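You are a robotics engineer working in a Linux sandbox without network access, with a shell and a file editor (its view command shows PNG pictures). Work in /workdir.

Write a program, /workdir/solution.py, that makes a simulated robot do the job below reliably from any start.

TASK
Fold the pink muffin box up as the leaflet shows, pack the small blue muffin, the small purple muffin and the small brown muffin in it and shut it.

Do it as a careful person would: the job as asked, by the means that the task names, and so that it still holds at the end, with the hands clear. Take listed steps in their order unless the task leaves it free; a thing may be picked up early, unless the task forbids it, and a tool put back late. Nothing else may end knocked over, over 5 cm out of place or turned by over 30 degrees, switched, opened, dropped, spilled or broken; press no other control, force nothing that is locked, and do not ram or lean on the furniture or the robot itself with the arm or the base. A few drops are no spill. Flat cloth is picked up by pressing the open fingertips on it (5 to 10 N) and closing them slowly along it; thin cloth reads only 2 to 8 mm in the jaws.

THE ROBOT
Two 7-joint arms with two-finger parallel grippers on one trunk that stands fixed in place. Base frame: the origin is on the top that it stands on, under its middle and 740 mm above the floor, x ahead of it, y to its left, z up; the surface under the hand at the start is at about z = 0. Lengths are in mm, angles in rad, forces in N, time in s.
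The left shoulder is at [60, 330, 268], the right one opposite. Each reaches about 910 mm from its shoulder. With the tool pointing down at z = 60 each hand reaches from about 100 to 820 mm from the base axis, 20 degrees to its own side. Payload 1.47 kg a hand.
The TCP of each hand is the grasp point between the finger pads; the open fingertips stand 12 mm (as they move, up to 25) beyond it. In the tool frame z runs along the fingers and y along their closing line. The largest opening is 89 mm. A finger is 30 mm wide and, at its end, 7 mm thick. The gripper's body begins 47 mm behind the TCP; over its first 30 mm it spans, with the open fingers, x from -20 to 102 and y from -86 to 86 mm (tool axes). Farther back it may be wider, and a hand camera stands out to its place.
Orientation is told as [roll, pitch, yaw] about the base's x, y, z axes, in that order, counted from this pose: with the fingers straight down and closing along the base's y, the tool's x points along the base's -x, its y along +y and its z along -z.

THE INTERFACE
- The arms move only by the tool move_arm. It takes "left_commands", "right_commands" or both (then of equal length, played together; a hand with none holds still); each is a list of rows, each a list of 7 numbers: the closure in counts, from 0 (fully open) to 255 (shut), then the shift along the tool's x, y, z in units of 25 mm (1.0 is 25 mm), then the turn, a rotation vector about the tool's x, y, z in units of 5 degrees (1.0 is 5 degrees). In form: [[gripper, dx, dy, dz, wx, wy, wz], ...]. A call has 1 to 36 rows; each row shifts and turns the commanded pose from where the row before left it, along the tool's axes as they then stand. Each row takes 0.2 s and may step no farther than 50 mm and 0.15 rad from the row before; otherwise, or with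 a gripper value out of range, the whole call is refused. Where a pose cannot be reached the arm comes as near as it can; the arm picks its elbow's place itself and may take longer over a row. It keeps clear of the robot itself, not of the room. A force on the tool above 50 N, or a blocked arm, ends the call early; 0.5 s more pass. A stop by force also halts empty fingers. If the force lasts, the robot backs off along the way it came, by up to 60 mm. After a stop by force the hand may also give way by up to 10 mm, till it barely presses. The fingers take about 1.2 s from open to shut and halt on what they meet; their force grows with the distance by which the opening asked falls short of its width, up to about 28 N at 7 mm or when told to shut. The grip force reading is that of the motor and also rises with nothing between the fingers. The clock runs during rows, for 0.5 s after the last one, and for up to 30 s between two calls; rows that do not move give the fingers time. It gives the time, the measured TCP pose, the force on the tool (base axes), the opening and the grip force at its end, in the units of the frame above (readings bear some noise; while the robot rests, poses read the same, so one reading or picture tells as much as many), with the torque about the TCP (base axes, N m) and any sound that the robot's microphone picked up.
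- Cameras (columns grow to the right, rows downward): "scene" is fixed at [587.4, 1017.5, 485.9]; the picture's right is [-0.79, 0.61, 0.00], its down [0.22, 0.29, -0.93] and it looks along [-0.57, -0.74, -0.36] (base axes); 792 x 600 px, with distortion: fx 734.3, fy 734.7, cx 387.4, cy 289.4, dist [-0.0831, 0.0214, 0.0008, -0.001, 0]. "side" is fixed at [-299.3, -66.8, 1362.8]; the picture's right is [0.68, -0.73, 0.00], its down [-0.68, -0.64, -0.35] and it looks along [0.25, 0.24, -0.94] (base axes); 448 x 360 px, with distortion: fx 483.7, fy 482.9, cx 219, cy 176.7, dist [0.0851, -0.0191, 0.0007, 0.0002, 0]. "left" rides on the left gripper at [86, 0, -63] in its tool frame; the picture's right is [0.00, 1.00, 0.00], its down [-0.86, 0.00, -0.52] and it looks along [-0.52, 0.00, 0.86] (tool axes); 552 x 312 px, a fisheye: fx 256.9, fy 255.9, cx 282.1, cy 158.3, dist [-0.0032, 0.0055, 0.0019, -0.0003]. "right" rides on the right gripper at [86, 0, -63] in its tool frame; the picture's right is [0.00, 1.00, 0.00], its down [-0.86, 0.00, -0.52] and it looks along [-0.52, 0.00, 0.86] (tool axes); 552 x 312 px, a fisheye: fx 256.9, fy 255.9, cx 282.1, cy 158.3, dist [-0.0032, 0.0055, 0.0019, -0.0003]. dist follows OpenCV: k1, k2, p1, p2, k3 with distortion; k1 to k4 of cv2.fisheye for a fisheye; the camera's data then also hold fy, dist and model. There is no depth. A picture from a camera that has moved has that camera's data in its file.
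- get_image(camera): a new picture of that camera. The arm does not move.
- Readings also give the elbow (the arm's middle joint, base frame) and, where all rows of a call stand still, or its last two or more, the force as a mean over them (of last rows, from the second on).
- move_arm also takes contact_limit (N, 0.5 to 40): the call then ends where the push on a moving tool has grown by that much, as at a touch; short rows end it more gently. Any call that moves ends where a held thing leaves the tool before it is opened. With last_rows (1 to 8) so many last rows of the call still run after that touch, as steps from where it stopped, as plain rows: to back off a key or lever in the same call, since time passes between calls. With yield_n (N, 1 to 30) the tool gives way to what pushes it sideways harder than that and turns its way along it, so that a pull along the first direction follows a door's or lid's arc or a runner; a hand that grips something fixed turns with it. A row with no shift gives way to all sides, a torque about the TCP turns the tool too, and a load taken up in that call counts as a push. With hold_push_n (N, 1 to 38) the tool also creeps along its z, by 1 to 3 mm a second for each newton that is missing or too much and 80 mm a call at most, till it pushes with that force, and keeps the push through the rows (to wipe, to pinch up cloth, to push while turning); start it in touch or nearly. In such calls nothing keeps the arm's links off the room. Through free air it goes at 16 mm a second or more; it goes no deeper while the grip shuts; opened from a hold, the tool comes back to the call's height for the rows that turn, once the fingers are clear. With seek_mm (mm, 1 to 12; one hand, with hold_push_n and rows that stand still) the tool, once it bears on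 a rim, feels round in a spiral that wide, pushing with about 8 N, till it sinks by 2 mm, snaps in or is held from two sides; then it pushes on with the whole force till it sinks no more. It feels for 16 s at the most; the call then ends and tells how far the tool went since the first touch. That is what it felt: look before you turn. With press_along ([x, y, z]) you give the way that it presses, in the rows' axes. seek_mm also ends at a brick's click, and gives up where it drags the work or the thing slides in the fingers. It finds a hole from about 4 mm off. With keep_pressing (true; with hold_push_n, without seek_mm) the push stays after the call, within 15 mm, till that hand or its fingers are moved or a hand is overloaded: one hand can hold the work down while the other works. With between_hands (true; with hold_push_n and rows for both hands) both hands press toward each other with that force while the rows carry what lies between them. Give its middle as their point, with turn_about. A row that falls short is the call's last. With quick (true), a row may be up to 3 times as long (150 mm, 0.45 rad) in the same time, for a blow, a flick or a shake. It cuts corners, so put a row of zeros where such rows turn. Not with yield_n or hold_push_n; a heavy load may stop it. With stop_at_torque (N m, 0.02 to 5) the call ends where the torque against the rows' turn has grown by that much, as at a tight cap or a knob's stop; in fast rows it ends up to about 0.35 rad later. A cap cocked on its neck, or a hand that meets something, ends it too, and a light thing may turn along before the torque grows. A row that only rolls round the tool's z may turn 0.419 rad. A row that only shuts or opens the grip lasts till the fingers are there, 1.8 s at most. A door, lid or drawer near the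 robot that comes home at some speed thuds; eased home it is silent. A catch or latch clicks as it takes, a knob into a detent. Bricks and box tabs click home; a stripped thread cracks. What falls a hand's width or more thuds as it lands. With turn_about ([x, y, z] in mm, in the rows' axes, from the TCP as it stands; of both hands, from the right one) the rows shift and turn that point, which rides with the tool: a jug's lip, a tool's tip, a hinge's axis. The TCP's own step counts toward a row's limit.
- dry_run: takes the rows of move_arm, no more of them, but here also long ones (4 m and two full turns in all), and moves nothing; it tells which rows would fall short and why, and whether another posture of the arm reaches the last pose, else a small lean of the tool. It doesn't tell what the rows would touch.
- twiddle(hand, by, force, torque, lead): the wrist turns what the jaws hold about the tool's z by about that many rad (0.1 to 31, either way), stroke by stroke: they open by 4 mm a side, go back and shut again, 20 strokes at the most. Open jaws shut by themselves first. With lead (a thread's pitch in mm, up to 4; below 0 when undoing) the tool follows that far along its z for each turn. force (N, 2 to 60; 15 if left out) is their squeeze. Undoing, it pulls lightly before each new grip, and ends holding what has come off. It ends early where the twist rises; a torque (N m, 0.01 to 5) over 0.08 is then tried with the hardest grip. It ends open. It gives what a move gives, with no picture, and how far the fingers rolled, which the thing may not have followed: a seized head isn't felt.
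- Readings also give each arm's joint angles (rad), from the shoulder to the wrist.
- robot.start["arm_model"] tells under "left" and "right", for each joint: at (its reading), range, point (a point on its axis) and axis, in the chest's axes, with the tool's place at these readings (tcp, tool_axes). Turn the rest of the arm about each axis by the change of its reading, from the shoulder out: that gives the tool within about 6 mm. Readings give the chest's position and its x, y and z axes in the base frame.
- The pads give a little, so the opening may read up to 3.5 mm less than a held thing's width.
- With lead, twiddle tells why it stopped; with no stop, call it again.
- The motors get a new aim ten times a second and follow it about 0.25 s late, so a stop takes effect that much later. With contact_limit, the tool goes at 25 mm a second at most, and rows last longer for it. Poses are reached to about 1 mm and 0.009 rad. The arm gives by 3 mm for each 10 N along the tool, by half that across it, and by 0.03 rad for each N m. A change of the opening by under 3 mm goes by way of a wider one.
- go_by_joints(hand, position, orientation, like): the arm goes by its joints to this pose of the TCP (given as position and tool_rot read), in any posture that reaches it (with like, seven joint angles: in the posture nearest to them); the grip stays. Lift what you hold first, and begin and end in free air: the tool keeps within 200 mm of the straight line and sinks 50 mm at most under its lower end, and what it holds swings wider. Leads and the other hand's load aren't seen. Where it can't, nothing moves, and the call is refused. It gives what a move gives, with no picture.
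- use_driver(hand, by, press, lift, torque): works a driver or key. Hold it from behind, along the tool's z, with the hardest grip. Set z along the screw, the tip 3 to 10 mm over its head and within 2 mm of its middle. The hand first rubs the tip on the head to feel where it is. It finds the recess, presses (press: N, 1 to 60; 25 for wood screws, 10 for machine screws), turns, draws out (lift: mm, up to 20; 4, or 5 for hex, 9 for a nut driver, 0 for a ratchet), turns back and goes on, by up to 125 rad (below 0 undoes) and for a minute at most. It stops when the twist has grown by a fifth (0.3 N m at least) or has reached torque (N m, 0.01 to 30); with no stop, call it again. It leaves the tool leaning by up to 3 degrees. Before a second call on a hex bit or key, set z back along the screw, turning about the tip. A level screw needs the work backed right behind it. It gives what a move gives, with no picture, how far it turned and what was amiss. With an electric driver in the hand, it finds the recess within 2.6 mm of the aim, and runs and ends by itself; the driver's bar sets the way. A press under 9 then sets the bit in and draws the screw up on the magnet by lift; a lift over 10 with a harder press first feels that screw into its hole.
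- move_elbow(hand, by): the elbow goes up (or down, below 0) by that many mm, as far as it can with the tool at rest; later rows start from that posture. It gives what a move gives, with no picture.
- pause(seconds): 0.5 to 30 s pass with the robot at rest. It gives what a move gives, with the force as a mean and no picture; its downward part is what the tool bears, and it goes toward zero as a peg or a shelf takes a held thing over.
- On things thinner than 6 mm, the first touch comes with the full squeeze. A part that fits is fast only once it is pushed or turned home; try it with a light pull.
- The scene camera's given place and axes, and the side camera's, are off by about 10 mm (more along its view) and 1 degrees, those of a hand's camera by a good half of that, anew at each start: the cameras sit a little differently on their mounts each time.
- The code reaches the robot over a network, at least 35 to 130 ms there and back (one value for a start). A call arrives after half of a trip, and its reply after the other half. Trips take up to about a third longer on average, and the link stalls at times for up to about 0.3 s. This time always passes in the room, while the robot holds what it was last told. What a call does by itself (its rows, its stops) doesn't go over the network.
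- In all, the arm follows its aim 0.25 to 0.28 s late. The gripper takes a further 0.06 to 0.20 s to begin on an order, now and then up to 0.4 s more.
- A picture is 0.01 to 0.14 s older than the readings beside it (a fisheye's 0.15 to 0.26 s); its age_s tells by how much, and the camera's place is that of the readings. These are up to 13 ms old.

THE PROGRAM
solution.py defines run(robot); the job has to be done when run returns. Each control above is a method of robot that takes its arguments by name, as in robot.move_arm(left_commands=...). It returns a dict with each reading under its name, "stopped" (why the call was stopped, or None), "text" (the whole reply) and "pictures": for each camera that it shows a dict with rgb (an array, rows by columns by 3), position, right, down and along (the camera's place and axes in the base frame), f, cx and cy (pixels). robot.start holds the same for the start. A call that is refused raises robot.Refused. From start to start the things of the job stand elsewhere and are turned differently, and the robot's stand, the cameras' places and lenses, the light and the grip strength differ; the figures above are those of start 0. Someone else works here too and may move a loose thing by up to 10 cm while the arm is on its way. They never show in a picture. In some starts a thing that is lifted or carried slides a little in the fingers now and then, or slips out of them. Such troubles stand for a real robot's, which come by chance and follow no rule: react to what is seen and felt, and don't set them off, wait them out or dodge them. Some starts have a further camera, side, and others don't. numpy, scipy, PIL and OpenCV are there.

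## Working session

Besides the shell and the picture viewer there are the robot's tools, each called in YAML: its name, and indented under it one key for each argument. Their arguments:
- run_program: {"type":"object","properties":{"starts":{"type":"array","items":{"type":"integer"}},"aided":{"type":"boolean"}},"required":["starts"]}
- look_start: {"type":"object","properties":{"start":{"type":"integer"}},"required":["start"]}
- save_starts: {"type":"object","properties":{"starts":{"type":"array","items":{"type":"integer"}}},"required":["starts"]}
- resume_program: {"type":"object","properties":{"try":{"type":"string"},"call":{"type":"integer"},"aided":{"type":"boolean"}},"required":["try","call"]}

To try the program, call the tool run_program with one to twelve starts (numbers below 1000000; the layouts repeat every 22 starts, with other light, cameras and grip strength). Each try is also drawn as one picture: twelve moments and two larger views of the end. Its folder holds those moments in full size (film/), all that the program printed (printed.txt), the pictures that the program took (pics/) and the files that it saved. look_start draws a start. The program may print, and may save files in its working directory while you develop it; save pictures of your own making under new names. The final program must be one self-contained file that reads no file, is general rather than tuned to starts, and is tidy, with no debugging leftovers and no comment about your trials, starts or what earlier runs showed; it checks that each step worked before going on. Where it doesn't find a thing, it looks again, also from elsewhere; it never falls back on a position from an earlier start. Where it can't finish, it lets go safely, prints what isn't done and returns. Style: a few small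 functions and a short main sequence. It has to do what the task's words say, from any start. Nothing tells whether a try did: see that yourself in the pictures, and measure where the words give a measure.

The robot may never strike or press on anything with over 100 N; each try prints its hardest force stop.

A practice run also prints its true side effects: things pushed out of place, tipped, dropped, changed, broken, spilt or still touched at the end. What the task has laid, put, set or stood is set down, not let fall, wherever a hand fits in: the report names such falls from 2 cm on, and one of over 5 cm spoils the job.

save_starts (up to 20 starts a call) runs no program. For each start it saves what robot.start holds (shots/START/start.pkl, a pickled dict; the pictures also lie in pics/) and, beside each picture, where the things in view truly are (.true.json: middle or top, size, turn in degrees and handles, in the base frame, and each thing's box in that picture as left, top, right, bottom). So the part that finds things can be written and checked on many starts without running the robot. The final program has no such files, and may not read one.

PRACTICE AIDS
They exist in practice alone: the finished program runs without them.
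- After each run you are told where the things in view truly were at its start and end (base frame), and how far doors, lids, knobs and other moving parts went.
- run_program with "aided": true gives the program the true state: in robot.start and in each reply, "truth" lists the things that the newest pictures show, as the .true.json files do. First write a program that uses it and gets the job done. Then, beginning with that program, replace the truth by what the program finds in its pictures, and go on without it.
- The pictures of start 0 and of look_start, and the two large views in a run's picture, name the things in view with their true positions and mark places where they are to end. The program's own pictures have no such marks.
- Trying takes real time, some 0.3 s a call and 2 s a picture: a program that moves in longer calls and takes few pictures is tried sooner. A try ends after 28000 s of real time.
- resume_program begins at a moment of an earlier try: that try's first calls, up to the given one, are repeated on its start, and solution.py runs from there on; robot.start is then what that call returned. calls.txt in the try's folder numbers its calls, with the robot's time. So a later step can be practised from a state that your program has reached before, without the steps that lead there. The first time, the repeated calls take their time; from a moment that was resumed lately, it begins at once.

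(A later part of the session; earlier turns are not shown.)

run_program:
  starts: [0,6,1,9,3,12,5,7]
  aided: true

```text
start 0: the program ran to its end; ended at 22 s after 15 calls; force stops 0; side effects: none; picture: runs/048_start0/film.png
truly, at the start (base frame, mm): pink muffin box middle [194.0, 155.0, 2.0], turned 176.0 degrees; small blue muffin middle [206.0, 473.0, 21.0], turned -111.0 degrees; pink muffin box inside top [194.0, 153.0, 3.0], turned 176.0 degrees; small purple muffin middle [121.0, 497.0, 21.0], turned -41.0 degrees; small brown muffin middle [42.0, 537.0, 21.0], turned 29.0 degrees; box leaflet middle [417.0, 121.0, 133.0], turned -92.0 degrees; pink muffin box left back ear middle [289.0, 41.0, 2.0], turned to 0.0 degrees (shut 90.0, open 0.0); pink muffin box left side middle [296.0, 148.0, 2.0], turned to -0.0 degrees (shut 90.0, open 0.0); pink muffin box left lid wing middle [271.0, -64.0, 2.0], turned to 0.0 degrees (shut 90.0, open 0.0); pink muffin box back wall middle [187.0, 48.0, 2.0], turned to -0.0 degrees (shut 90.0, open 0.0); pink muffin box left front ear middle [303.0, 255.0, 2.0], turned to -0.0 degrees (shut 90.0, open 0.0); pink muffin box lid middle [180.0, -54.0, 2.0], turned to 0.0 degrees (shut 90.0, open 0.0); folded blue t-shirt middle [292.0, 871.0, 31.0], turned -89.0 degrees; long platter middle [123.0, 501.0, 6.0], turned 69.0 degrees; folded navy t-shirt middle [295.0, 875.0, 10.0], turned -91.0 degrees; pink muffin box front wall middle [202.0, 262.0, 2.0], turned to -0.0 degrees (shut 90.0, open 0.0)
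truly, at the end (base frame, mm): pink muffin box middle [194.0, 155.0, 2.0], turned 176.0 degrees; small blue muffin middle [206.0, 473.0, 21.0], turned -111.0 degrees; pink muffin box inside top [194.0, 153.0, 3.0], turned 176.0 degrees; small purple muffin middle [121.0, 497.0, 21.0], turned -41.0 degrees; small brown muffin middle [42.0, 537.0, 21.0], turned 29.0 degrees; pink muffin box left side middle [296.0, 148.0, 2.0], turned to -0.0 degrees (shut 90.0, open 0.0); pink muffin box back wall middle [187.0, 48.0, 2.0], turned to -0.0 degrees (shut 90.0, open 0.0); pink muffin box right side middle [92.0, 162.0, 2.0], turned to -0.0 degrees (shut 90.0, open 0.0); pink muffin box front wall middle [202.0, 262.0, 2.0], turned to -0.0 degrees (shut 90.0, open 0.0); pink muffin box left back ear middle [289.0, 41.0, 2.0], turned to 0.0 degrees (shut 90.0, open 0.0); pink muffin box wall top middle [204.0, 291.0, 2.0], turned to -0.0 degrees (shut 90.0, open 0.0); pink muffin box right back ear middle [85.0, 55.0, 2.0], turned to 0.0 degrees (shut 90.0, open 0.0); pink muffin box left front ear middle [303.0, 255.0, 2.0], turned to -0.0 degrees (shut 90.0, open 0.0); pink muffin box right front ear middle [100.0, 269.0, 2.0], turned to -0.0 degrees (shut 90.0, open 0.0); pink muffin box inner wall middle [205.0, 319.0, 2.0], turned to 0.0 degrees (shut 90.0, open 0.0); pink muffin box lid middle [180.0, -54.0, 2.0], turned to 0.0 degrees (shut 90.0, open 0.0)
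truly, parts that move: pink muffin box left back ear turns from 90 (shut) to 0 (open) degrees: 0 at the start, 0 to 0 on the way, 0 at the end; pink muffin box left side turns from 90 (shut) to 0 (open) degrees: -0 at the start, -0 to -0 on the way, -0 at the end; pink muffin box left lid wing turns from 90 (shut) to 0 (open) degrees: 0 at the start, 0 to 0 on the way, 0 at the end; pink muffin box back wall turns from 90 (shut) to 0 (open) degrees: -0 at the start, -0 to -0 on the way, -0 at the end; pink muffin box left front ear turns from 90 (shut) to 0 (open) degrees: -0 at the start, -0 to -0 on the way, -0 at the end; pink muffin box lid turns from 90 (shut) to 0 (open) degrees: 0 at the start, 0 to 0 on the way, 0 at the end; pink muffin box front wall turns from 90 (shut) to 0 (open) degrees: -0 at the start, -0 to -0 on the way, -0 at the end; pink muffin box lid flap turns from 90 (shut) to 0 (open) degrees: 0 at the start, 0 to 0 on the way, 0 at the end

start 6: the program ran to its end; ended at 22 s after 15 calls; force stops 0; side effects: none; picture: runs/048_start6/film.png
truly, at the start (base frame, mm): pink muffin box middle [152.0, 137.0, 2.0], turned -164.0 degrees; small blue muffin middle [105.0, 538.0, 21.0], turned 73.0 degrees; pink muffin box inside top [152.0, 136.0, 3.0], turned -164.0 degrees; small purple muffin middle [191.0, 520.0, 21.0], turned 143.0 degrees; small brown muffin middle [273.0, 487.0, 21.0], turned -147.0 degrees; box leaflet middle [423.0, 119.0, 133.0], turned -77.0 degrees; pink muffin box left back ear middle [279.0, 62.0, 2.0], turned to 0.0 degrees (shut 90.0, open 0.0); pink muffin box left lid wing middle [297.0, -42.0, 2.0], turned to 0.0 degrees (shut 90.0, open 0.0); pink muffin box left side middle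 [250.0, 165.0, 2.0], turned to -0.0 degrees (shut 90.0, open 0.0); pink muffin box back wall middle [181.0, 34.0, 2.0], turned to -0.0 degrees (shut 90.0, open 0.0); folded blue t-shirt middle [292.0, 871.0, 31.0], turned -89.0 degrees; pink muffin box lid middle [208.0, -64.0, 2.0], turned to 0.0 degrees (shut 90.0, open 0.0); long platter middle [190.0, 516.0, 6.0], turned -107.0 degrees; folded navy t-shirt middle [295.0, 875.0, 10.0], turned -91.0 degrees; pink muffin box left front ear middle [221.0, 268.0, 2.0], turned to -0.0 degrees (shut 90.0, open 0.0); pink muffin box lid flap middle [235.0, -158.0, 2.0], turned to 0.0 degrees (shut 90.0, open 0.0)
truly, at the end (base frame, mm): pink muffin box middle [152.0, 137.0, 2.0], turned -164.0 degrees; small blue muffin middle [105.0, 538.0, 21.0], turned 73.0 degrees; pink muffin box inside top [152.0, 136.0, 3.0], turned -164.0 degrees; small purple muffin middle [191.0, 520.0, 21.0], turned 143.0 degrees; small brown muffin middle [273.0, 487.0, 21.0], turned -147.0 degrees; pink muffin box left side middle [250.0, 165.0, 2.0], turned to -0.0 degrees (shut 90.0, open 0.0); pink muffin box back wall middle [181.0, 34.0, 2.0], turned to -0.0 degrees (shut 90.0, open 0.0); pink muffin box front wall middle [123.0, 241.0, 2.0], turned to -0.0 degrees (shut 90.0, open 0.0); pink muffin box left back ear middle [279.0, 62.0, 2.0], turned to 0.0 degrees (shut 90.0, open 0.0); pink muffin box left front ear middle [221.0, 268.0, 2.0], turned to -0.0 degrees (shut 90.0, open 0.0); pink muffin box right side middle [53.0, 110.0, 2.0], turned to -0.0 degrees (shut 90.0, open 0.0); pink muffin box wall top middle [115.0, 269.0, 2.0], turned to -0.0 degrees (shut 90.0, open 0.0); pink muffin box inner wall middle [107.0,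 296.0, 2.0], turned to 0.0 degrees (shut 90.0, open 0.0); pink muffin box right back ear middle [82.0, 7.0, 2.0], turned to 0.0 degrees (shut 90.0, open 0.0); pink muffin box right front ear middle [25.0, 213.0, 2.0], turned to -0.0 degrees (shut 90.0, open 0.0); pink muffin box lid middle [208.0, -64.0, 2.0], turned to 0.0 degrees (shut 90.0, open 0.0)
truly, parts that move: pink muffin box left back ear turns from 90 (shut) to 0 (open) degrees: 0 at the start, 0 to 0 on the way, 0 at the end; pink muffin box left lid wing turns from 90 (shut) to 0 (open) degrees: 0 at the start, 0 to 0 on the way, 0 at the end; pink muffin box left side turns from 90 (shut) to 0 (open) degrees: -0 at the start, -0 to -0 on the way, -0 at the end; pink muffin box back wall turns from 90 (shut) to 0 (open) degrees: -0 at the start, -0 to -0 on the way, -0 at the end; pink muffin box lid turns from 90 (shut) to 0 (open) degrees: 0 at the start, 0 to 0 on the way, 0 at the end; pink muffin box left front ear turns from 90 (shut) to 0 (open) degrees: -0 at the start, -0 to -0 on the way, -0 at the end; pink muffin box lid flap turns from 90 (shut) to 0 (open) degrees: 0 at the start, 0 to 0 on the way, 0 at the end; pink muffin box inner wall turns from 90 (shut) to 0 (open) degrees: 0 at the start, 0 to 0 on the way, 0 at the end

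start 1: the program ran to its end; ended at 22 s after 15 calls; force stops 0; side effects: none; picture: runs/048_start1/film.png
truly, at the start (base frame, mm): pink muffin box middle [126.0, 154.0, 2.0], turned 166.0 degrees; small blue muffin middle [213.0, 589.0, 21.0], turned 33.0 degrees; pink muffin box inside top [126.0, 153.0, 3.0], turned 166.0 degrees; small purple muffin middle [268.0, 519.0, 21.0], turned 103.0 degrees; small brown muffin middle [309.0, 441.0, 21.0], turned 173.0 degrees; box leaflet middle [396.0, 110.0, 133.0], turned -89.0 degrees; folded blue t-shirt middle [292.0, 871.0, 31.0], turned -89.0 degrees; pink muffin box left side middle [225.0, 130.0, 2.0], turned to -0.0 degrees (shut 90.0, open 0.0); pink muffin box left back ear middle [199.0, 26.0, 2.0], turned to 0.0 degrees (shut 90.0, open 0.0); folded navy t-shirt middle [295.0, 875.0, 10.0], turned -91.0 degrees; long platter middle [264.0, 517.0, 6.0], turned -147.0 degrees; pink muffin box left front ear middle [251.0, 234.0, 2.0], turned to -0.0 degrees (shut 90.0, open 0.0)
truly, at the end (base frame, mm): pink muffin box middle [126.0, 154.0, 2.0], turned 166.0 degrees; small blue muffin middle [213.0, 589.0, 21.0], turned 33.0 degrees; pink muffin box inside top [126.0, 153.0, 3.0], turned 166.0 degrees; small purple muffin middle [268.0, 519.0, 21.0], turned 103.0 degrees; small brown muffin middle [309.0, 441.0, 21.0], turned 173.0 degrees; pink muffin box left side middle [225.0, 130.0, 2.0], turned to -0.0 degrees (shut 90.0, open 0.0); pink muffin box left front ear middle [251.0, 234.0, 2.0], turned to -0.0 degrees (shut 90.0, open 0.0); pink muffin box front wall middle [152.0, 258.0, 2.0], turned to -0.0 degrees (shut 90.0, open 0.0); pink muffin box left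 back ear middle [199.0, 26.0, 2.0], turned to 0.0 degrees (shut 90.0, open 0.0); pink muffin box back wall middle [100.0, 50.0, 2.0], turned to -0.0 degrees (shut 90.0, open 0.0); pink muffin box wall top middle [159.0, 287.0, 2.0], turned to -0.0 degrees (shut 90.0, open 0.0); pink muffin box right side middle [27.0, 179.0, 2.0], turned to -0.0 degrees (shut 90.0, open 0.0); pink muffin box inner wall middle [166.0, 314.0, 2.0], turned to 0.0 degrees (shut 90.0, open 0.0); pink muffin box right front ear middle [53.0, 283.0, 2.0], turned to -0.0 degrees (shut 90.0, open 0.0); pink muffin box right back ear middle [1.0, 76.0, 2.0], turned to 0.0 degrees (shut 90.0, open 0.0); pink muffin box left lid wing middle [163.0, -74.0, 2.0], turned to 0.0 degrees (shut 90.0, open 0.0)
truly, parts that move: pink muffin box left side turns from 90 (shut) to 0 (open) degrees: -0 at the start, -0 to -0 on the way, -0 at the end; pink muffin box left back ear turns from 90 (shut) to 0 (open) degrees: 0 at the start, 0 to 0 on the way, 0 at the end; pink muffin box left front ear turns from 90 (shut) to 0 (open) degrees: -0 at the start, -0 to -0 on the way, -0 at the end; pink muffin box inner wall turns from 90 (shut) to 0 (open) degrees: 0 at the start, 0 to 0 on the way, 0 at the end; pink muffin box wall top turns from 90 (shut) to 0 (open) degrees: -0 at the start, -0 to -0 on the way, -0 at the end; pink muffin box front wall turns from 90 (shut) to 0 (open) degrees: -0 at the start, -0 to -0 on the way, -0 at the end; pink muffin box right front ear turns from 90 (shut) to 0 (open) degrees: -0 at the start, -0 to -0 on the way, -0 at the end; pink muffin box left lid wing turns from 90 (shut) to 0 (open) degrees: 0 at the start, 0 to 0 on the way, 0 at the end

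start 9: the program ran to its end; ended at 174 s after 105 calls; force stops 1, the hardest at 50 N; side effects: muffin box is still touched; picture: runs/048_start9/film.png
truly, at the start (base frame, mm): pink muffin box middle [138.0, 141.0, 2.0], turned 174.0 degrees; small blue muffin middle [52.0, 567.0, 21.0], turned 79.0 degrees; pink muffin box inside top [138.0, 139.0, 3.0], turned 174.0 degrees; small purple muffin middle [139.0, 557.0, 21.0], turned 149.0 degrees; small brown muffin middle [224.0, 533.0, 21.0], turned -141.0 degrees; box leaflet middle [416.0, 230.0, 133.0], turned -96.0 degrees; pink muffin box left back ear middle [228.0, 24.0, 2.0], turned to 0.0 degrees (shut 90.0, open 0.0); pink muffin box left side middle [240.0, 130.0, 2.0], turned to -0.0 degrees (shut 90.0, open 0.0); pink muffin box left lid wing middle [206.0, -80.0, 2.0], turned to 0.0 degrees (shut 90.0, open 0.0); pink muffin box left front ear middle [251.0, 237.0, 2.0], turned to -0.0 degrees (shut 90.0, open 0.0); pink muffin box back wall middle [126.0, 34.0, 2.0], turned to -0.0 degrees (shut 90.0, open 0.0); long platter middle [139.0, 553.0, 6.0], turned -101.0 degrees; pink muffin box lid middle [115.0, -67.0, 2.0], turned to 0.0 degrees (shut 90.0, open 0.0); folded blue t-shirt middle [292.0, 871.0, 31.0], turned -89.0 degrees; pink muffin box front wall middle [149.0, 248.0, 2.0], turned to -0.0 degrees (shut 90.0, open 0.0); folded navy t-shirt middle [295.0, 875.0, 10.0], turned -91.0 degrees
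truly, at the end (base frame, mm): pink muffin box middle [342.0, -8.0, 2.0], turned -179.0 degrees; small blue muffin middle [52.0, 567.0, 21.0], turned 79.0 degrees; pink muffin box inside top [343.0, -9.0, 3.0], turned -179.0 degrees; small purple muffin middle [139.0, 557.0, 21.0], turned 149.0 degrees; small brown muffin middle [224.0, 533.0, 21.0], turned -141.0 degrees; pink muffin box right side middle [240.0, -10.0, 2.0], turned to 0.0 degrees (shut 90.0, open 0.0); pink muffin box front wall middle [340.0, 100.0, 2.0], turned to 0.2 degrees (shut 90.0, open 0.0); pink muffin box left side middle [425.0, -6.0, 27.0], turned to 76.6 degrees (shut 90.0, open 0.0); pink muffin box wall top middle [339.0, 129.0, 2.0], turned to -0.0 degrees (shut 90.0, open 0.0); pink muffin box left front ear middle [431.0, 101.0, 24.0], turned to -17.2 degrees (shut 90.0, open 0.0); pink muffin box right back ear middle [243.0, -117.0, 2.0], turned to 0.3 degrees (shut 90.0, open 0.0); pink muffin box inner wall middle [339.0, 157.0, 2.0], turned to -0.0 degrees (shut 90.0, open 0.0); pink muffin box right front ear middle [238.0, 98.0, 2.0], turned to 0.2 degrees (shut 90.0, open 0.0); pink muffin box back wall middle [345.0, -115.0, 2.0], turned to 0.0 degrees (shut 90.0, open 0.0); pink muffin box left back ear middle [436.0, -111.0, 24.0], turned to -17.2 degrees (shut 90.0, open 0.0); pink muffin box right lid wing middle [256.0, -222.0, 2.0], turned to 0.1 degrees (shut 90.0, open 0.0)
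truly, parts that move: pink muffin box left back ear turns from 90 (shut) to 0 (open) degrees: 0 at the start, -35 to 0.2 on the way, -17.2 at the end; pink muffin box left side turns from 90 (shut) to 0 (open) degrees: -0 at the start, -0 to 149.3 on the way, 76.6 at the end; pink muffin box left lid wing turns from 90 (shut) to 0 (open) degrees: 0 at the start, 0 to 0 on the way, 0 at the end; pink muffin box left front ear turns from 90 (shut) to 0 (open) degrees: -0 at the start, -35.1 to -0 on the way, -17.2 at the end; pink muffin box back wall turns from 90 (shut) to 0 (open) degrees: -0 at the start, -0 to 0.1 on the way, 0 at the end; pink muffin box lid turns from 90 (shut) to 0 (open) degrees: 0 at the start, 0 to 0 on the way, -0 at the end; pink muffin box front wall turns from 90 (shut) to 0 (open) degrees: -0 at the start, -0 to 0.2 on the way, 0.2 at the end; pink muffin box inner wall turns from 90 (shut) to 0 (open) degrees: 0 at the start, 0 to 0 on the way, -0 at the end

start 3: the program ran to its end; ended at 238 s after 134 calls; force stops 1, the hardest at 52 N; side effects: muffin box is still touched; muffin box right side is still touched; picture: runs/048_start3/film.png
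truly, at the start (base frame, mm): pink muffin box middle [74.0, -149.0, 2.0], turned 174.0 degrees; small blue muffin middle [98.0, 196.0, 21.0], turned 83.0 degrees; pink muffin box inside top [74.0, -151.0, 3.0], turned 174.0 degrees; small purple muffin middle [187.0, 193.0, 21.0], turned 153.0 degrees; small brown muffin middle [273.0, 174.0, 21.0], turned -137.0 degrees; box leaflet middle [336.0, -176.0, 133.0], turned -89.0 degrees; pink muffin box left front ear middle [187.0, -53.0, 2.0], turned to -0.0 degrees (shut 90.0, open 0.0); pink muffin box left side middle [176.0, -160.0, 2.0], turned to -0.0 degrees (shut 90.0, open 0.0); pink muffin box left back ear middle [165.0, -266.0, 2.0], turned to 0.0 degrees (shut 90.0, open 0.0); long platter middle [186.0, 189.0, 6.0], turned -97.0 degrees; pink muffin box front wall middle [85.0, -42.0, 2.0], turned to -0.0 degrees (shut 90.0, open 0.0); pink muffin box wall top middle [88.0, -14.0, 2.0], turned to -0.0 degrees (shut 90.0, open 0.0); pink muffin box inner wall middle [91.0, 15.0, 2.0], turned to 0.0 degrees (shut 90.0, open 0.0); pink muffin box back wall middle [63.0, -256.0, 2.0], turned to -0.0 degrees (shut 90.0, open 0.0); pink muffin box left lid wing middle [144.0, -370.0, 2.0], turned to 0.0 degrees (shut 90.0, open 0.0)
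truly, at the end (base frame, mm): pink muffin box middle [344.0, -137.0, 2.0], turned -178.0 degrees; small blue muffin middle [98.0, 196.0, 21.0], turned 83.0 degrees; pink muffin box inside top [344.0, -138.0, 3.0], turned -178.0 degrees; small purple muffin middle [187.0, 193.0, 21.0], turned 153.0 degrees; small brown muffin middle [273.0, 174.0, 21.0], turned -137.0 degrees; pink muffin box right side middle [290.0, -139.0, 15.0], turned to 148.0 degrees (shut 90.0, open 0.0); pink muffin box front wall middle [340.0, -29.0, 2.0], turned to 0.1 degrees (shut 90.0, open 0.0); pink muffin box left side middle [426.0, -133.0, 27.0], turned to 78.2 degrees (shut 90.0, open 0.0); pink muffin box right front ear middle [276.0, -37.0, 30.0], turned to -35.6 degrees (shut 90.0, open 0.0); pink muffin box wall top middle [339.0, 0.0, 2.0], turned to -0.0 degrees (shut 90.0, open 0.0); pink muffin box left front ear middle [433.0, -27.0, 24.0], turned to -22.5 degrees (shut 90.0, open 0.0); pink muffin box right back ear middle [285.0, -241.0, 29.0], turned to -35.7 degrees (shut 90.0, open 0.0); pink muffin box inner wall middle [337.0, 28.0, 2.0], turned to -0.0 degrees (shut 90.0, open 0.0); pink muffin box back wall middle [349.0, -244.0, 2.0], turned to 0.1 degrees (shut 90.0, open 0.0); pink muffin box left back ear middle [441.0, -237.0, 24.0], turned to -23.0 degrees (shut 90.0, open 0.0); pink muffin box right lid wing middle [262.0, -353.0, 2.0], turned to 0.1 degrees (shut 90.0, open 0.0)
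truly, parts that move: pink muffin box left front ear turns from 90 (shut) to 0 (open) degrees: -0 at the start, -40.2 to 0.1 on the way, -22.5 at the end; pink muffin box left side turns from 90 (shut) to 0 (open) degrees: -0 at the start, -0 to 150.8 on the way, 78.2 at the end; pink muffin box left back ear turns from 90 (shut) to 0 (open) degrees: 0 at the start, -40.2 to 0.3 on the way, -23 at the end; pink muffin box front wall turns from 90 (shut) to 0 (open) degrees: -0 at the start, -0 to 0.2 on the way, 0.1 at the end; pink muffin box wall top turns from 90 (shut) to 0 (open) degrees: -0 at the start, -0 to -0 on the way, -0 at the end; pink muffin box inner wall turns from 90 (shut) to 0 (open) degrees: 0 at the start, 0 to 0 on the way, -0 at the end; pink muffin box back wall turns from 90 (shut) to 0 (open) degrees: -0 at the start, -0.2 to 0.1 on the way, 0.1 at the end; pink muffin box left lid wing turns from 90 (shut) to 0 (open) degrees: 0 at the start, 0 to 0 on the way, 0 at the end

start 12: the program ran to its end; ended at 200 s after 111 calls; force stops 0; side effects: muffin box is still touched; muffin box right side is still touched; picture: runs/048_start12/film.png
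truly, at the start (base frame, mm): pink muffin box middle [170.0, -159.0, 2.0], turned 169.0 degrees; small blue muffin middle [365.0, 186.0, 21.0], turned -72.0 degrees; pink muffin box inside top [170.0, -161.0, 3.0], turned 169.0 degrees; small purple muffin middle [284.0, 152.0, 21.0], turned -2.0 degrees; small brown muffin middle [197.0, 133.0, 21.0], turned 68.0 degrees; box leaflet middle [418.0, -223.0, 133.0], turned -100.0 degrees; long platter middle [282.0, 156.0, 6.0], turned 108.0 degrees; pink muffin box left side middle [270.0, -179.0, 2.0], turned to -0.0 degrees (shut 90.0, open 0.0); pink muffin box left back ear middle [249.0, -284.0, 2.0], turned to 0.0 degrees (shut 90.0, open 0.0); pink muffin box left front ear middle [291.0, -74.0, 2.0], turned to -0.0 degrees (shut 90.0, open 0.0); pink muffin box left lid wing middle [218.0, -386.0, 2.0], turned to 0.0 degrees (shut 90.0, open 0.0); pink muffin box back wall middle [149.0, -265.0, 2.0], turned to -0.0 degrees (shut 90.0, open 0.0); pink muffin box front wall middle [191.0, -54.0, 2.0], turned to -0.0 degrees (shut 90.0, open 0.0); pink muffin box wall top middle [197.0, -26.0, 2.0], turned to -0.0 degrees (shut 90.0, open 0.0); pink muffin box inner wall middle [202.0, 2.0, 2.0], turned to 0.0 degrees (shut 90.0, open 0.0); pink muffin box lid middle [129.0, -365.0, 2.0], turned to 0.0 degrees (shut 90.0, open 0.0)
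truly, at the end (base frame, mm): pink muffin box middle [341.0, -134.0, 2.0], turned -179.0 degrees; small blue muffin middle [365.0, 186.0, 21.0], turned -72.0 degrees; pink muffin box inside top [341.0, -136.0, 3.0], turned -179.0 degrees; small purple muffin middle [284.0, 152.0, 21.0], turned -2.0 degrees; small brown muffin middle [197.0, 133.0, 21.0], turned 68.0 degrees; pink muffin box right side middle [242.0, -136.0, 13.0], turned to 25.4 degrees (shut 90.0, open 0.0); pink muffin box front wall middle [339.0, -27.0, 2.0], turned to 0.1 degrees (shut 90.0, open 0.0); pink muffin box left side middle [424.0, -132.0, 27.0], turned to 77.0 degrees (shut 90.0, open 0.0); pink muffin box wall top middle [338.0, 2.0, 2.0], turned to -0.0 degrees (shut 90.0, open 0.0); pink muffin box left front ear middle [431.0, -26.0, 24.0], turned to -19.6 degrees (shut 90.0, open 0.0); pink muffin box right back ear middle [244.0, -243.0, 12.0], turned to 0.1 degrees (shut 90.0, open 0.0); pink muffin box right front ear middle [239.0, -29.0, 12.0], turned to 0.0 degrees (shut 90.0, open 0.0); pink muffin box inner wall middle [337.0, 31.0, 2.0], turned to -0.0 degrees (shut 90.0, open 0.0); pink muffin box back wall middle [344.0, -241.0, 2.0], turned to 0.0 degrees (shut 90.0, open 0.0); pink muffin box left back ear middle [436.0, -237.0, 24.0], turned to -19.8 degrees (shut 90.0, open 0.0); pink muffin box right lid wing middle [255.0, -348.0, 2.0], turned to 0.0 degrees (shut 90.0, open 0.0)
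truly, parts that move: pink muffin box left side turns from 90 (shut) to 0 (open) degrees: -0 at the start, -0 to 150.1 on the way, 77 at the end; pink muffin box left back ear turns from 90 (shut) to 0 (open) degrees: 0 at the start, -37.6 to 0.2 on the way, -19.8 at the end; pink muffin box left front ear turns from 90 (shut) to 0 (open) degrees: -0 at the start, -37.6 to -0 on the way, -19.6 at the end; pink muffin box left lid wing turns from 90 (shut) to 0 (open) degrees: 0 at the start, 0 to 0.1 on the way, 0 at the end; pink muffin box back wall turns from 90 (shut) to 0 (open) degrees: -0 at the start, -0 to 0.1 on the way, 0 at the end; pink muffin box front wall turns from 90 (shut) to 0 (open) degrees: -0 at the start, -0 to 0.1 on the way, 0.1 at the end; pink muffin box wall top turns from 90 (shut) to 0 (open) degrees: -0 at the start, -0 to -0 on the way, -0 at the end; pink muffin box inner wall turns from 90 (shut) to 0 (open) degrees: 0 at the start, 0 to 0 on the way, -0 at the end

start 5: the program ran to its end; ended at 390 s after 190 calls; force stops 0; side effects: muffin box is still touched; muffin box front is still touched; muffin box inner is still touched; picture: runs/048_start5/film.png
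truly, at the start (base frame, mm): pink muffin box middle [133.0, -162.0, 2.0], turned 178.0 degrees; small blue muffin middle [69.0, 122.0, 21.0], turned 97.0 degrees; pink muffin box inside top [133.0, -163.0, 3.0], turned 178.0 degrees; small purple muffin middle [156.0, 140.0, 21.0], turned 167.0 degrees; small brown muffin middle [244.0, 142.0, 21.0], turned -123.0 degrees; box leaflet middle [411.0, -202.0, 133.0], turned -91.0 degrees; pink muffin box left side middle [235.0, -164.0, 2.0], turned to -0.0 degrees (shut 90.0, open 0.0); pink muffin box left front ear middle [238.0, -57.0, 2.0], turned to -0.0 degrees (shut 90.0, open 0.0); pink muffin box left back ear middle [232.0, -271.0, 2.0], turned to 0.0 degrees (shut 90.0, open 0.0); pink muffin box front wall middle [136.0, -54.0, 2.0], turned to -0.0 degrees (shut 90.0, open 0.0); pink muffin box wall top middle [137.0, -25.0, 2.0], turned to -0.0 degrees (shut 90.0, open 0.0); pink muffin box back wall middle [130.0, -269.0, 2.0], turned to -0.0 degrees (shut 90.0, open 0.0); long platter middle [156.0, 136.0, 6.0], turned -83.0 degrees; pink muffin box left lid wing middle [219.0, -376.0, 2.0], turned to 0.0 degrees (shut 90.0, open 0.0); pink muffin box inner wall middle [138.0, 3.0, 2.0], turned to 0.0 degrees (shut 90.0, open 0.0); folded blue t-shirt middle [292.0, 571.0, 31.0], turned -89.0 degrees
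truly, at the end (base frame, mm): pink muffin box middle [339.0, -138.0, 1.0], turned -178.0 degrees; small blue muffin middle [69.0, 122.0, 21.0], turned 97.0 degrees; pink muffin box inside top [339.0, -140.0, 3.0], turned -178.0 degrees; small purple muffin middle [156.0, 140.0, 21.0], turned 167.0 degrees; small brown muffin middle [244.0, 142.0, 21.0], turned -123.0 degrees; pink muffin box wall top middle [336.0, -59.0, 56.0], turned to 24.2 degrees (shut 90.0, open 0.0); pink muffin box front wall middle [335.0, -57.0, 27.0], turned to 90.2 degrees (shut 90.0, open 0.0); pink muffin box inner wall middle [337.0, -85.0, 54.0], turned to 76.2 degrees (shut 90.0, open 0.0); pink muffin box left front ear middle [387.0, -64.0, 31.0], turned to 101.4 degrees (shut 90.0, open 0.0); pink muffin box right front ear middle [284.0, -64.0, 32.0], turned to 92.6 degrees (shut 90.0, open 0.0); pink muffin box right back ear middle [289.0, -219.0, 31.0], turned to 90.4 degrees (shut 90.0, open 0.0); pink muffin box left back ear middle [393.0, -213.0, 31.0], turned to 93.8 degrees (shut 90.0, open 0.0); pink muffin box back wall middle [343.0, -246.0, 2.0], turned to 0.4 degrees (shut 90.0, open 0.0); pink muffin box right side middle [258.0, -142.0, 27.0], turned to 80.2 degrees (shut 90.0, open 0.0); pink muffin box left side middle [419.0, -135.0, 27.0], turned to 82.0 degrees (shut 90.0, open 0.0); pink muffin box lid middle [347.0, -348.0, 2.0], turned to -0.4 degrees (shut 90.0, open 0.0)
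truly, parts that move: pink muffin box left side turns from 90 (shut) to 0 (open) degrees: -0 at the start, -0 to 151.1 on the way, 82 at the end; pink muffin box left front ear turns from 90 (shut) to 0 (open) degrees: -0 at the start, -41.6 to 171.5 on the way, 101.4 at the end; pink muffin box left back ear turns from 90 (shut) to 0 (open) degrees: 0 at the start, -41.5 to 171.2 on the way, 93.8 at the end; pink muffin box front wall turns from 90 (shut) to 0 (open) degrees: -0 at the start, -0.2 to 94 on the way, 90.2 at the end; pink muffin box wall top turns from 90 (shut) to 0 (open) degrees: -0 at the start, -0.2 to 35.9 on the way, 24.2 at the end; pink muffin box back wall turns from 90 (shut) to 0 (open) degrees: -0 at the start, -0.2 to 0.4 on the way, 0.4 at the end; pink muffin box left lid wing turns from 90 (shut) to 0 (open) degrees: 0 at the start, 0 to 0.2 on the way, 0.2 at the end; pink muffin box inner wall turns from 90 (shut) to 0 (open) degrees: 0 at the start, 0 to 76.4 on the way, 76.2 at the end

start 7: the program ran to its end; ended at 33 s after 18 calls; force stops 0; side effects: none; picture: runs/048_start7/film.png
truly, at the start (base frame, mm): pink muffin box middle [161.0, -194.0, 2.0], turned 180.0 degrees; small blue muffin middle [365.0, 224.0, 21.0], turned -65.0 degrees; pink muffin box inside top [161.0, -195.0, 3.0], turned 180.0 degrees; small purple muffin middle [289.0, 179.0, 21.0], turned 5.0 degrees; small brown muffin middle [205.0, 150.0, 21.0], turned 75.0 degrees; box leaflet middle [403.0, -168.0, 133.0], turned -93.0 degrees; long platter middle [287.0, 183.0, 6.0], turned 115.0 degrees; pink muffin box left front ear middle [263.0, -86.0, 2.0], turned to -0.0 degrees (shut 90.0, open 0.0); pink muffin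 box left side middle [263.0, -194.0, 2.0], turned to -0.0 degrees (shut 90.0, open 0.0)
truly, at the end (base frame, mm): pink muffin box middle [161.0, -194.0, 2.0], turned 180.0 degrees; small blue muffin middle [365.0, 224.0, 21.0], turned -65.0 degrees; pink muffin box inside top [161.0, -195.0, 3.0], turned 180.0 degrees; small purple muffin middle [289.0, 179.0, 21.0], turned 5.0 degrees; small brown muffin middle [205.0, 150.0, 21.0], turned 75.0 degrees; pink muffin box left side middle [263.0, -194.0, 2.0], turned to -0.0 degrees (shut 90.0, open 0.0); pink muffin box left back ear middle [263.0, -300.0, 2.0], turned to 0.0 degrees (shut 90.0, open 0.0); pink muffin box back wall middle [161.0, -301.0, 2.0], turned to -0.0 degrees (shut 90.0, open 0.0); pink muffin box left lid wing middle [252.0, -406.0, 2.0], turned to 0.0 degrees (shut 90.0, open 0.0); pink muffin box left front ear middle [263.0, -86.0, 2.0], turned to -0.0 degrees (shut 90.0, open 0.0); pink muffin box front wall middle [161.0, -86.0, 2.0], turned to -0.0 degrees (shut 90.0, open 0.0); pink muffin box right side middle [59.0, -194.0, 2.0], turned to -0.0 degrees (shut 90.0, open 0.0); pink muffin box lid middle [161.0, -403.0, 2.0], turned to 0.0 degrees (shut 90.0, open 0.0); pink muffin box wall top middle [161.0, -58.0, 2.0], turned to -0.0 degrees (shut 90.0, open 0.0); pink muffin box inner wall middle [161.0, -29.0, 2.0], turned to 0.0 degrees (shut 90.0, open 0.0); pink muffin box lid flap middle [161.0, -500.0, 2.0], turned to 0.0 degrees (shut 90.0, open 0.0)
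truly, parts that move: pink muffin box left front ear turns from 90 (shut) to 0 (open) degrees: -0 at the start, -0 to -0 on the way, -0 at the end; pink muffin box left side turns from 90 (shut) to 0 (open) degrees: -0 at the start, -0 to -0 on the way, -0 at the end; pink muffin box front wall turns from 90 (shut) to 0 (open) degrees: -0 at the start, -0 to -0 on the way, -0 at the end; pink muffin box wall top turns from 90 (shut) to 0 (open) degrees: -0 at the start, -0 to -0 on the way, -0 at the end; pink muffin box inner wall turns from 90 (shut) to 0 (open) degrees: 0 at the start, 0 to 0 on the way, 0 at the end; pink muffin box left back ear turns from 90 (shut) to 0 (open) degrees: 0 at the start, 0 to 0 on the way, 0 at the end; pink muffin box back wall turns from 90 (shut) to 0 (open) degrees: -0 at the start, -0 to -0 on the way, -0 at the end; pink muffin box right front ear turns from 90 (shut) to 0 (open) degrees: -0 at the start, -0 to -0 on the way, -0 at the end
```

```bash
cd /workdir; for s in 0 6 1 7; do echo == $s; tail -n 7 runs/048_start$s/log.txt | cut -c1-170; done; for s in 9 3 12 5; do echo == $s; tail -n 9 runs/048_start$s/log.txt | cut -c1-220; done
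```

```text
== 0
#11 push_leaflet R[399.2 119.4 108.4] w80 |
#12 see R[236.5 93.4 204.3] w0 |
#13 see pic right |
#14 touch_down R[195.8 147.2 138.3] w44 | right hand out of reach, approached as far as the arm can: row 5 (row 5: the arm would meet the other arm; short by 4.0 mm and 0
TROUBLE the right hand cannot reach its place
#15 run pic scene |
END 21.8
== 6
#11 push_leaflet R[400.2 117.8 109.7] w80 |
#12 see R[235.7 79.8 205.9] w0 |
#13 see pic right |
#14 touch_down R[183.2 146.1 126.2] w60 | right hand out of reach, approached as far as the arm can: row 6 (row 6: the arm would meet the other arm; short by 21.0 mm and 
TROUBLE the right hand cannot reach its place
#15 run pic scene |
END 21.6
== 1
#11 push_leaflet R[399.8 108.5 109.7] w80 | leaf(606,108 y-90)
#12 see R[233.9 96.4 204.8] w0 |
#13 see pic right |
#14 touch_down R[180.4 147.1 120.9] w60 | right hand out of reach, approached as far as the arm can: row 6 (row 6: the arm would meet the other arm; short by 9.0 mm and 0
TROUBLE the right hand cannot reach its place
#15 run pic scene |
END 22.3
== 7
#15 see L[ 246.4 -254.3 216.2] w0 |
#16 see pic left |
  GAP 9 [ 226.1 -242.1  457.4   50. ] [ 205.5 -356.1  469.6   58. ] row 0
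#17 touch_down L[ 216.9 -237.1 172.3] w35 | left hand out of reach, approached as far as the arm can: row 2 (row 2: the arm would meet the other arm; short by 22.0 mm and
TROUBLE the left hand cannot reach its place
#18 run pic scene |
END 32.6
== 9
#99 lift_panel R[183.9 -15.3 3.4] w0 |
#100 lift_panel R[184.6 -14.4 0. ] w0 |
#101 lift_panel R[186.1 -14.5 0.3] w0 |
#102 swing R[193. -14.5 0.2] w0 row 8: TOUCH |
#103 swing R[194.3 -15. 0.5] w0 F[-6 -3 0] | B(337,-8 y0.0)
#104 swing R[200.7 -16.7 11.8] w0 row 7: the force on the tool passed its limit at 50 N (the readings are from after the stop) | B(342,-8 y1.0)
TROUBLE the right hand was stopped in row 7 (left hand): the force on the tool passed its limit at 50 N (the readings are from after the stop); the commanded pose is now the measured one
#105 run pic scene |
END 173.9
== 3
  GAP 19 [ 339.  -106.9  127.9    0. ] [ 332.7 -125.   128.7    0. ] row 0
#130 lift_panel R[ 240.7 -141.5 35.5] w0 F[-2 0 -2] | RS77
#131 fold_panel R[ 198.7 -140.2 38.3] w0 | RS36
#132 fold_panel R[ 202.2 -140.8 30.5] w0 |
  GAP 19 [ 333.7 -107.1  113.8    0. ] [ 316.3 -115.   112.1    0. ] row 18
#133 fold_panel R[ 299.1 -137.9 22.4] w0 F[-21 -3 45] row 24: the force on the tool passed its limit at 52 N (the readings are from after the stop) | B(344,-137 y2.0) LFE-22 RBE-36 RFE-36 RS148
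TROUBLE the right hand was stopped in row 24 (right hand): the force on the tool passed its limit at 52 N (the readings are from after the stop); the commanded pose is now the measured one
#134 run pic scene |
END 238.0
== 12
#105 swing R[ 199.8 -140.1 0.7] w0 F[-2 0 0] row 15: TOUCH |
#106 swing R[ 200.4 -140.3 1.6] w0 F[-7 -1 1] | RS13
#107 swing R[ 219.5 -139.8 32.3] w0 F[-5 -2 2] | RS55
#108 come_back R[ 184.7 -139.7 4.1] w0 | RS24
#109 swing R[ 202.9 -139.6 3.8] w0 row 17: TOUCH |
#110 swing R[ 203.3 -139.1 4.7] w0 F[-2 -1 0] | RS25
TROUBLE a panel did not come up with the finger
#111 run pic scene |
END 199.9
== 5
#185 roll_inner_wall L[337.5 -78.7 48.6] w45 F[-9 4 33] | FW93 IW69 LFE107 LS79 RFE111 WT21
  GAP 19 [ 329.3 -136.4  116.2    0. ] [ 331.  -153.9  109.5    0. ] row 6
#186 roll_inner_wall L[338.4 -64.3 24.1] w34 F[ 0 3 13] | B(339,-139 y2.0) FW89 IW64 LFE101 RFE92 WT27
#187 roll_inner_wall L[338.4 -62.9 21.6] w33 F[ 1 1 11] | FW88 IW70 LFE99 LS80 RFE90
#188 roll_inner_wall L[338.3 -62.8 21.5] w33 F[ 1 1 11] | B(339,-138 y2.0)
#189 roll_inner_wall L[338.6 -64.2 16.7] w34 F[-2 1 21] | FW90 IW76 LFE102 LS82 RFE93 WT24
TROUBLE the inner wall did not go down
#190 run pic scene | LFE101
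END 389.9
```

```bash
cd /workdir; sed -n '/ fold_front /,$p' runs/048_start5/log.txt | cut -c1-170 | grep -v GAP| tail -32; echo; sed -n '/ fold_beside /,$p' runs/048_start9/log.txt | cut -c1-150 | grep -v GAP; dev/rr 048_start9 96 104
```

```text
#161 touch_down R[ 338. -177.6 7.5] w0 |
#162 touch_down R[ 339.4 -177.4 6.5] w0 row 4: TOUCH |
#163 hold_down R[ 338.6 -178. 6.1] w0 F[ 3 2 10] |
#164 hold_down R[ 338.5 -178. 5.9] w0 F[-2 1 26] |
#165 lift_panel L[330.4 71.6 4.8] w0 |
#166 lift_panel L[330.5 74.1 2.3] w0 |
#167 lift_panel L[330.8 73.7 0.5] w0 |
#168 swing L[330.3 69.5 0.1] w0 row 6: TOUCH |
#169 swing L[331.5 66.1 1.8] w0 F[0 2 0] |
#170 come_back L[330.6 76.4 4.4] w0 |
#171 lift_panel L[329.8 73.9 0.9] w0 |
#172 lift_panel L[329.8 74. 0.9] w0 |
#173 swing L[332.5 65.9 0.8] w0 row 10: TOUCH |
#174 swing L[332.2 65.7 1.4] w0 F[0 9 0] | B(338,-138 y2.0)
#175 swing L[333.1 52.1 35.6] w0 F[-3 10 4] | B(338,-139 y2.0) IW24 WT18
#176 come_back L[329.4 74.6 2.9] w0 | IW7 WT3
#177 swing L[329. 64.1 1.7] w0 F[-1 1 1] row 12: TOUCH | WT4
#178 swing L[330.3 63.8 2. ] w0 F[-1 4 1] |
#179 swing L[330.9 52.7 28.2] w0 F[-2 6 3] | IW23 WT17
#180 lift_panel L[332.3 26.5 36.1] w0 F[0 2 0] | FW13 IW35 WT21
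#181 fold_front L[333.2 -62.5 71.1] w0 F[0 2 0] | FW92 IW24 LFE101 RFE104 WT15
#182 roll_inner_wall L[337.3 -74.5 76.5] w0 F[0 2 1] | IW25 LFE102 RFE105 WT16
#183 roll_inner_wall L[336.9 -64.8 69.6] w36 F[1 2 2] | FW93 IW26 LFE106 RFE112 RS80 WT17
#184 roll_inner_wall L[337.5 -75.6 53. ] w44 F[-1 -1 11] | FW94 IW42 LFE109 RFE119 WT36
#185 roll_inner_wall L[337.5 -78.7 48.6] w45 F[-9 4 33] | FW93 IW69 LFE107 LS79 RFE111 WT21
#186 roll_inner_wall L[338.4 -64.3 24.1] w34 F[ 0 3 13] | B(339,-139 y2.0) FW89 IW64 LFE101 RFE92 WT27
#187 roll_inner_wall L[338.4 -62.9 21.6] w33 F[ 1 1 11] | FW88 IW70 LFE99 LS80 RFE90
#188 roll_inner_wall L[338.3 -62.8 21.5] w33 F[ 1 1 11] | B(339,-138 y2.0)
#189 roll_inner_wall L[338.6 -64.2 16.7] w34 F[-2 1 21] | FW90 IW76 LFE102 LS82 RFE93 WT24
TROUBLE the inner wall did not go down
#190 run pic scene | LFE101
END 389.9

#60 fold_beside L[329.2 45.1 129.2] w0 |
#61 touch_down L[336.9 41.2 10.3] w0 |
#62 touch_down L[338.4 40.6 8.4] w0 row 6: TOUCH | B(332,-4 y-16.0)
#63 hold_down L[338.4 40.7 8. ] w0 F[ 4 0 18] |
#64 hold_down L[338.2 40.9 8. ] w0 F[ 2 2 25] |
#65 fold_beside R[475.9 -51.3 99.2] w0 |
#66 lift_panel R[474.5 -51.5 6.2] w0 |
#67 lift_panel R[474.6 -50.5 0.7] w0 |
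#68 lift_panel R[473.9 -50. 1.2] w0 |
#69 swing R[466.8 -48.5 1. ] w0 row 10: TOUCH | B(331,-4 y-16.0)
#70 swing R[466.9 -48.5 0.5] w0 F[ 7 -3 -1] |
#71 swing R[450.9 -44.6 34. ] w0 F[ 9 -6 4] | B(328,-3 y-17.0) LS39
#72 come_back R[472.2 -50.3 1.4] w0 | LS14
#73 swing R[461.6 -46.4 2.3] w0 row 13: TOUCH | LS16
#74 swing R[461.6 -46.5 1.4] w0 F[ 3 -2 1] | LS15
#75 swing R[447.1 -42.1 27.1] w0 F[ 6 -1 0] | B(327,-3 y-17.0) LS49
#76 lift_panel R[427.8 -37. 35.8] w0 F[ 2 -1 -1] | LS72
#77 fold_panel R[467.8 -47.8 38.2] w0 | LS34
#78 fold_panel R[464.5 -47.4 30.7] w0 |
#79 fold_panel R[371.3 -20.2 20.4] w0 F[ 4 -1 24] | LBE-34 LFE-34 LS149
#80 fold_panel R[441. -40.8 36.2] w0 | B(328,-3 y-17.0) LBE-17 LFE-17 LS77
#81 fold_panel R[443.9 -41.7 109.7] w0 |
#82 rise L[333.9 44.1 90.5] w0 | B(327,-3 y-17.0)
#83 fold_beside L[368.7 170.1 153.4] w0 |
#84 park R[ 402.4 -246.1 119.6] w0 |
#85 see L[404.6 -41.5 213.7] w0 |
#86 see pic left |
#87 carry L[401.2 -26.8 110.9] w50 |
#88 carry L[402.2 -27.1 21.1] w50 |
#89 carry L[400.4 -25.7 21.7] w3 | LS90
#90 carry L[411.7 -8.9 21.9] w3 | B(335,-8 y0.0)
#91 carry L[411.7 -9. 21.7] w30 | LS77
#92 rise L[411.3 -9.1 99.6] w30 |
#93 fold_beside L[349.8 34.5 129.1] w0 |
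#94 touch_down L[339.3 34.1 13.6] w0 |
#95 touch_down L[340.2 35.7 8.3] w0 row 6: TOUCH | B(335,-9 y0.0)
#96 hold_down L[339.8 35.6 7.6] w0 F[-1 -4 15] |
#97 hold_down L[339.8 35.7 7.5] w0 F[-4 -1 24] |
#98 fold_beside R[183.1 -15.8 101.1] w0 |
#99 lift_panel R[183.9 -15.3 3.4] w0 |
#100 lift_panel R[184.6 -14.4 0. ] w0 |
#101 lift_panel R[186.1 -14.5 0.3] w0 |
#102 swing R[193. -14.5 0.2] w0 row 8: TOUCH |
#103 swing R[194.3 -15. 0.5] w0 F[-6 -3 0] | B(337,-8 y0.0)
#104 swing R[200.7 -16.7 11.8] w0 row 7: the force on the tool passed its limit at 50 N (the readings are from after the stop) | B(342,-8 y1.0)
TROUBLE the right hand was stopped in row 7 (left hand): the force on the tool passed its limit at 50 N (the readings are from after the stop); the co
#105 run pic scene |
END 173.9
96 160.5 L[348.8  35.8  30.5] F[-0.9 -4.1 14.9] w0.0 R[ 402.3 -246.1  144.2] F[-0.4 -0.1  0.2] w0.0
97 161.9 L[348.8  35.8  30.4] F[-3.7 -1.4 24.2] w0.0 R[ 402.3 -246.1  144.2] F[-0.1 -0.2 -0.1] w0.0
98 165.0 L[348.8  35.8  30.4] F[-3.7 -1.3 24.2] w0.0 R[183.  -15.8 125.7] F[-0.6 -0.2  0.1] w0.0
99 166.4 L[348.9  35.8  30.4] F[-4.2 -2.1 24.1] w0.0 R[184.  -15.3  28. ] F[-0.6  0.   0.1] w0.0
100 167.4 L[348.9  35.8  30.4] F[-4.  -1.7 23.8] w0.0 R[184.6 -14.4  24.6] F[ 0.7 -0.5  0.5] w0.0
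101 168.4 L[348.9  35.8  30.4] F[-4.5 -1.3 24.4] w0.0 R[186.2 -14.5  24.9] F[-0.3  0.1  0.2] w0.0
102 170.7 L[349.   35.9  30.4] F[-4.5 -1.7 24.4] w0.0 R[193.  -14.5  24.8] F[-0.6 -0.2  0.8] w0.0
103 171.9 L[350.   36.2  30.6] F[-2.3 -1.1 24.6] w0.0 R[194.5 -14.9  25.1] F[-6.3 -2.9  0.4] w0.0
104 173.9 L[353.5  37.4  30.9] F[-0.2  0.9  1.6] w0.0 R[201.1 -16.5  36.4] F[ 0.3 -0.3 -0.3] w0.0
```

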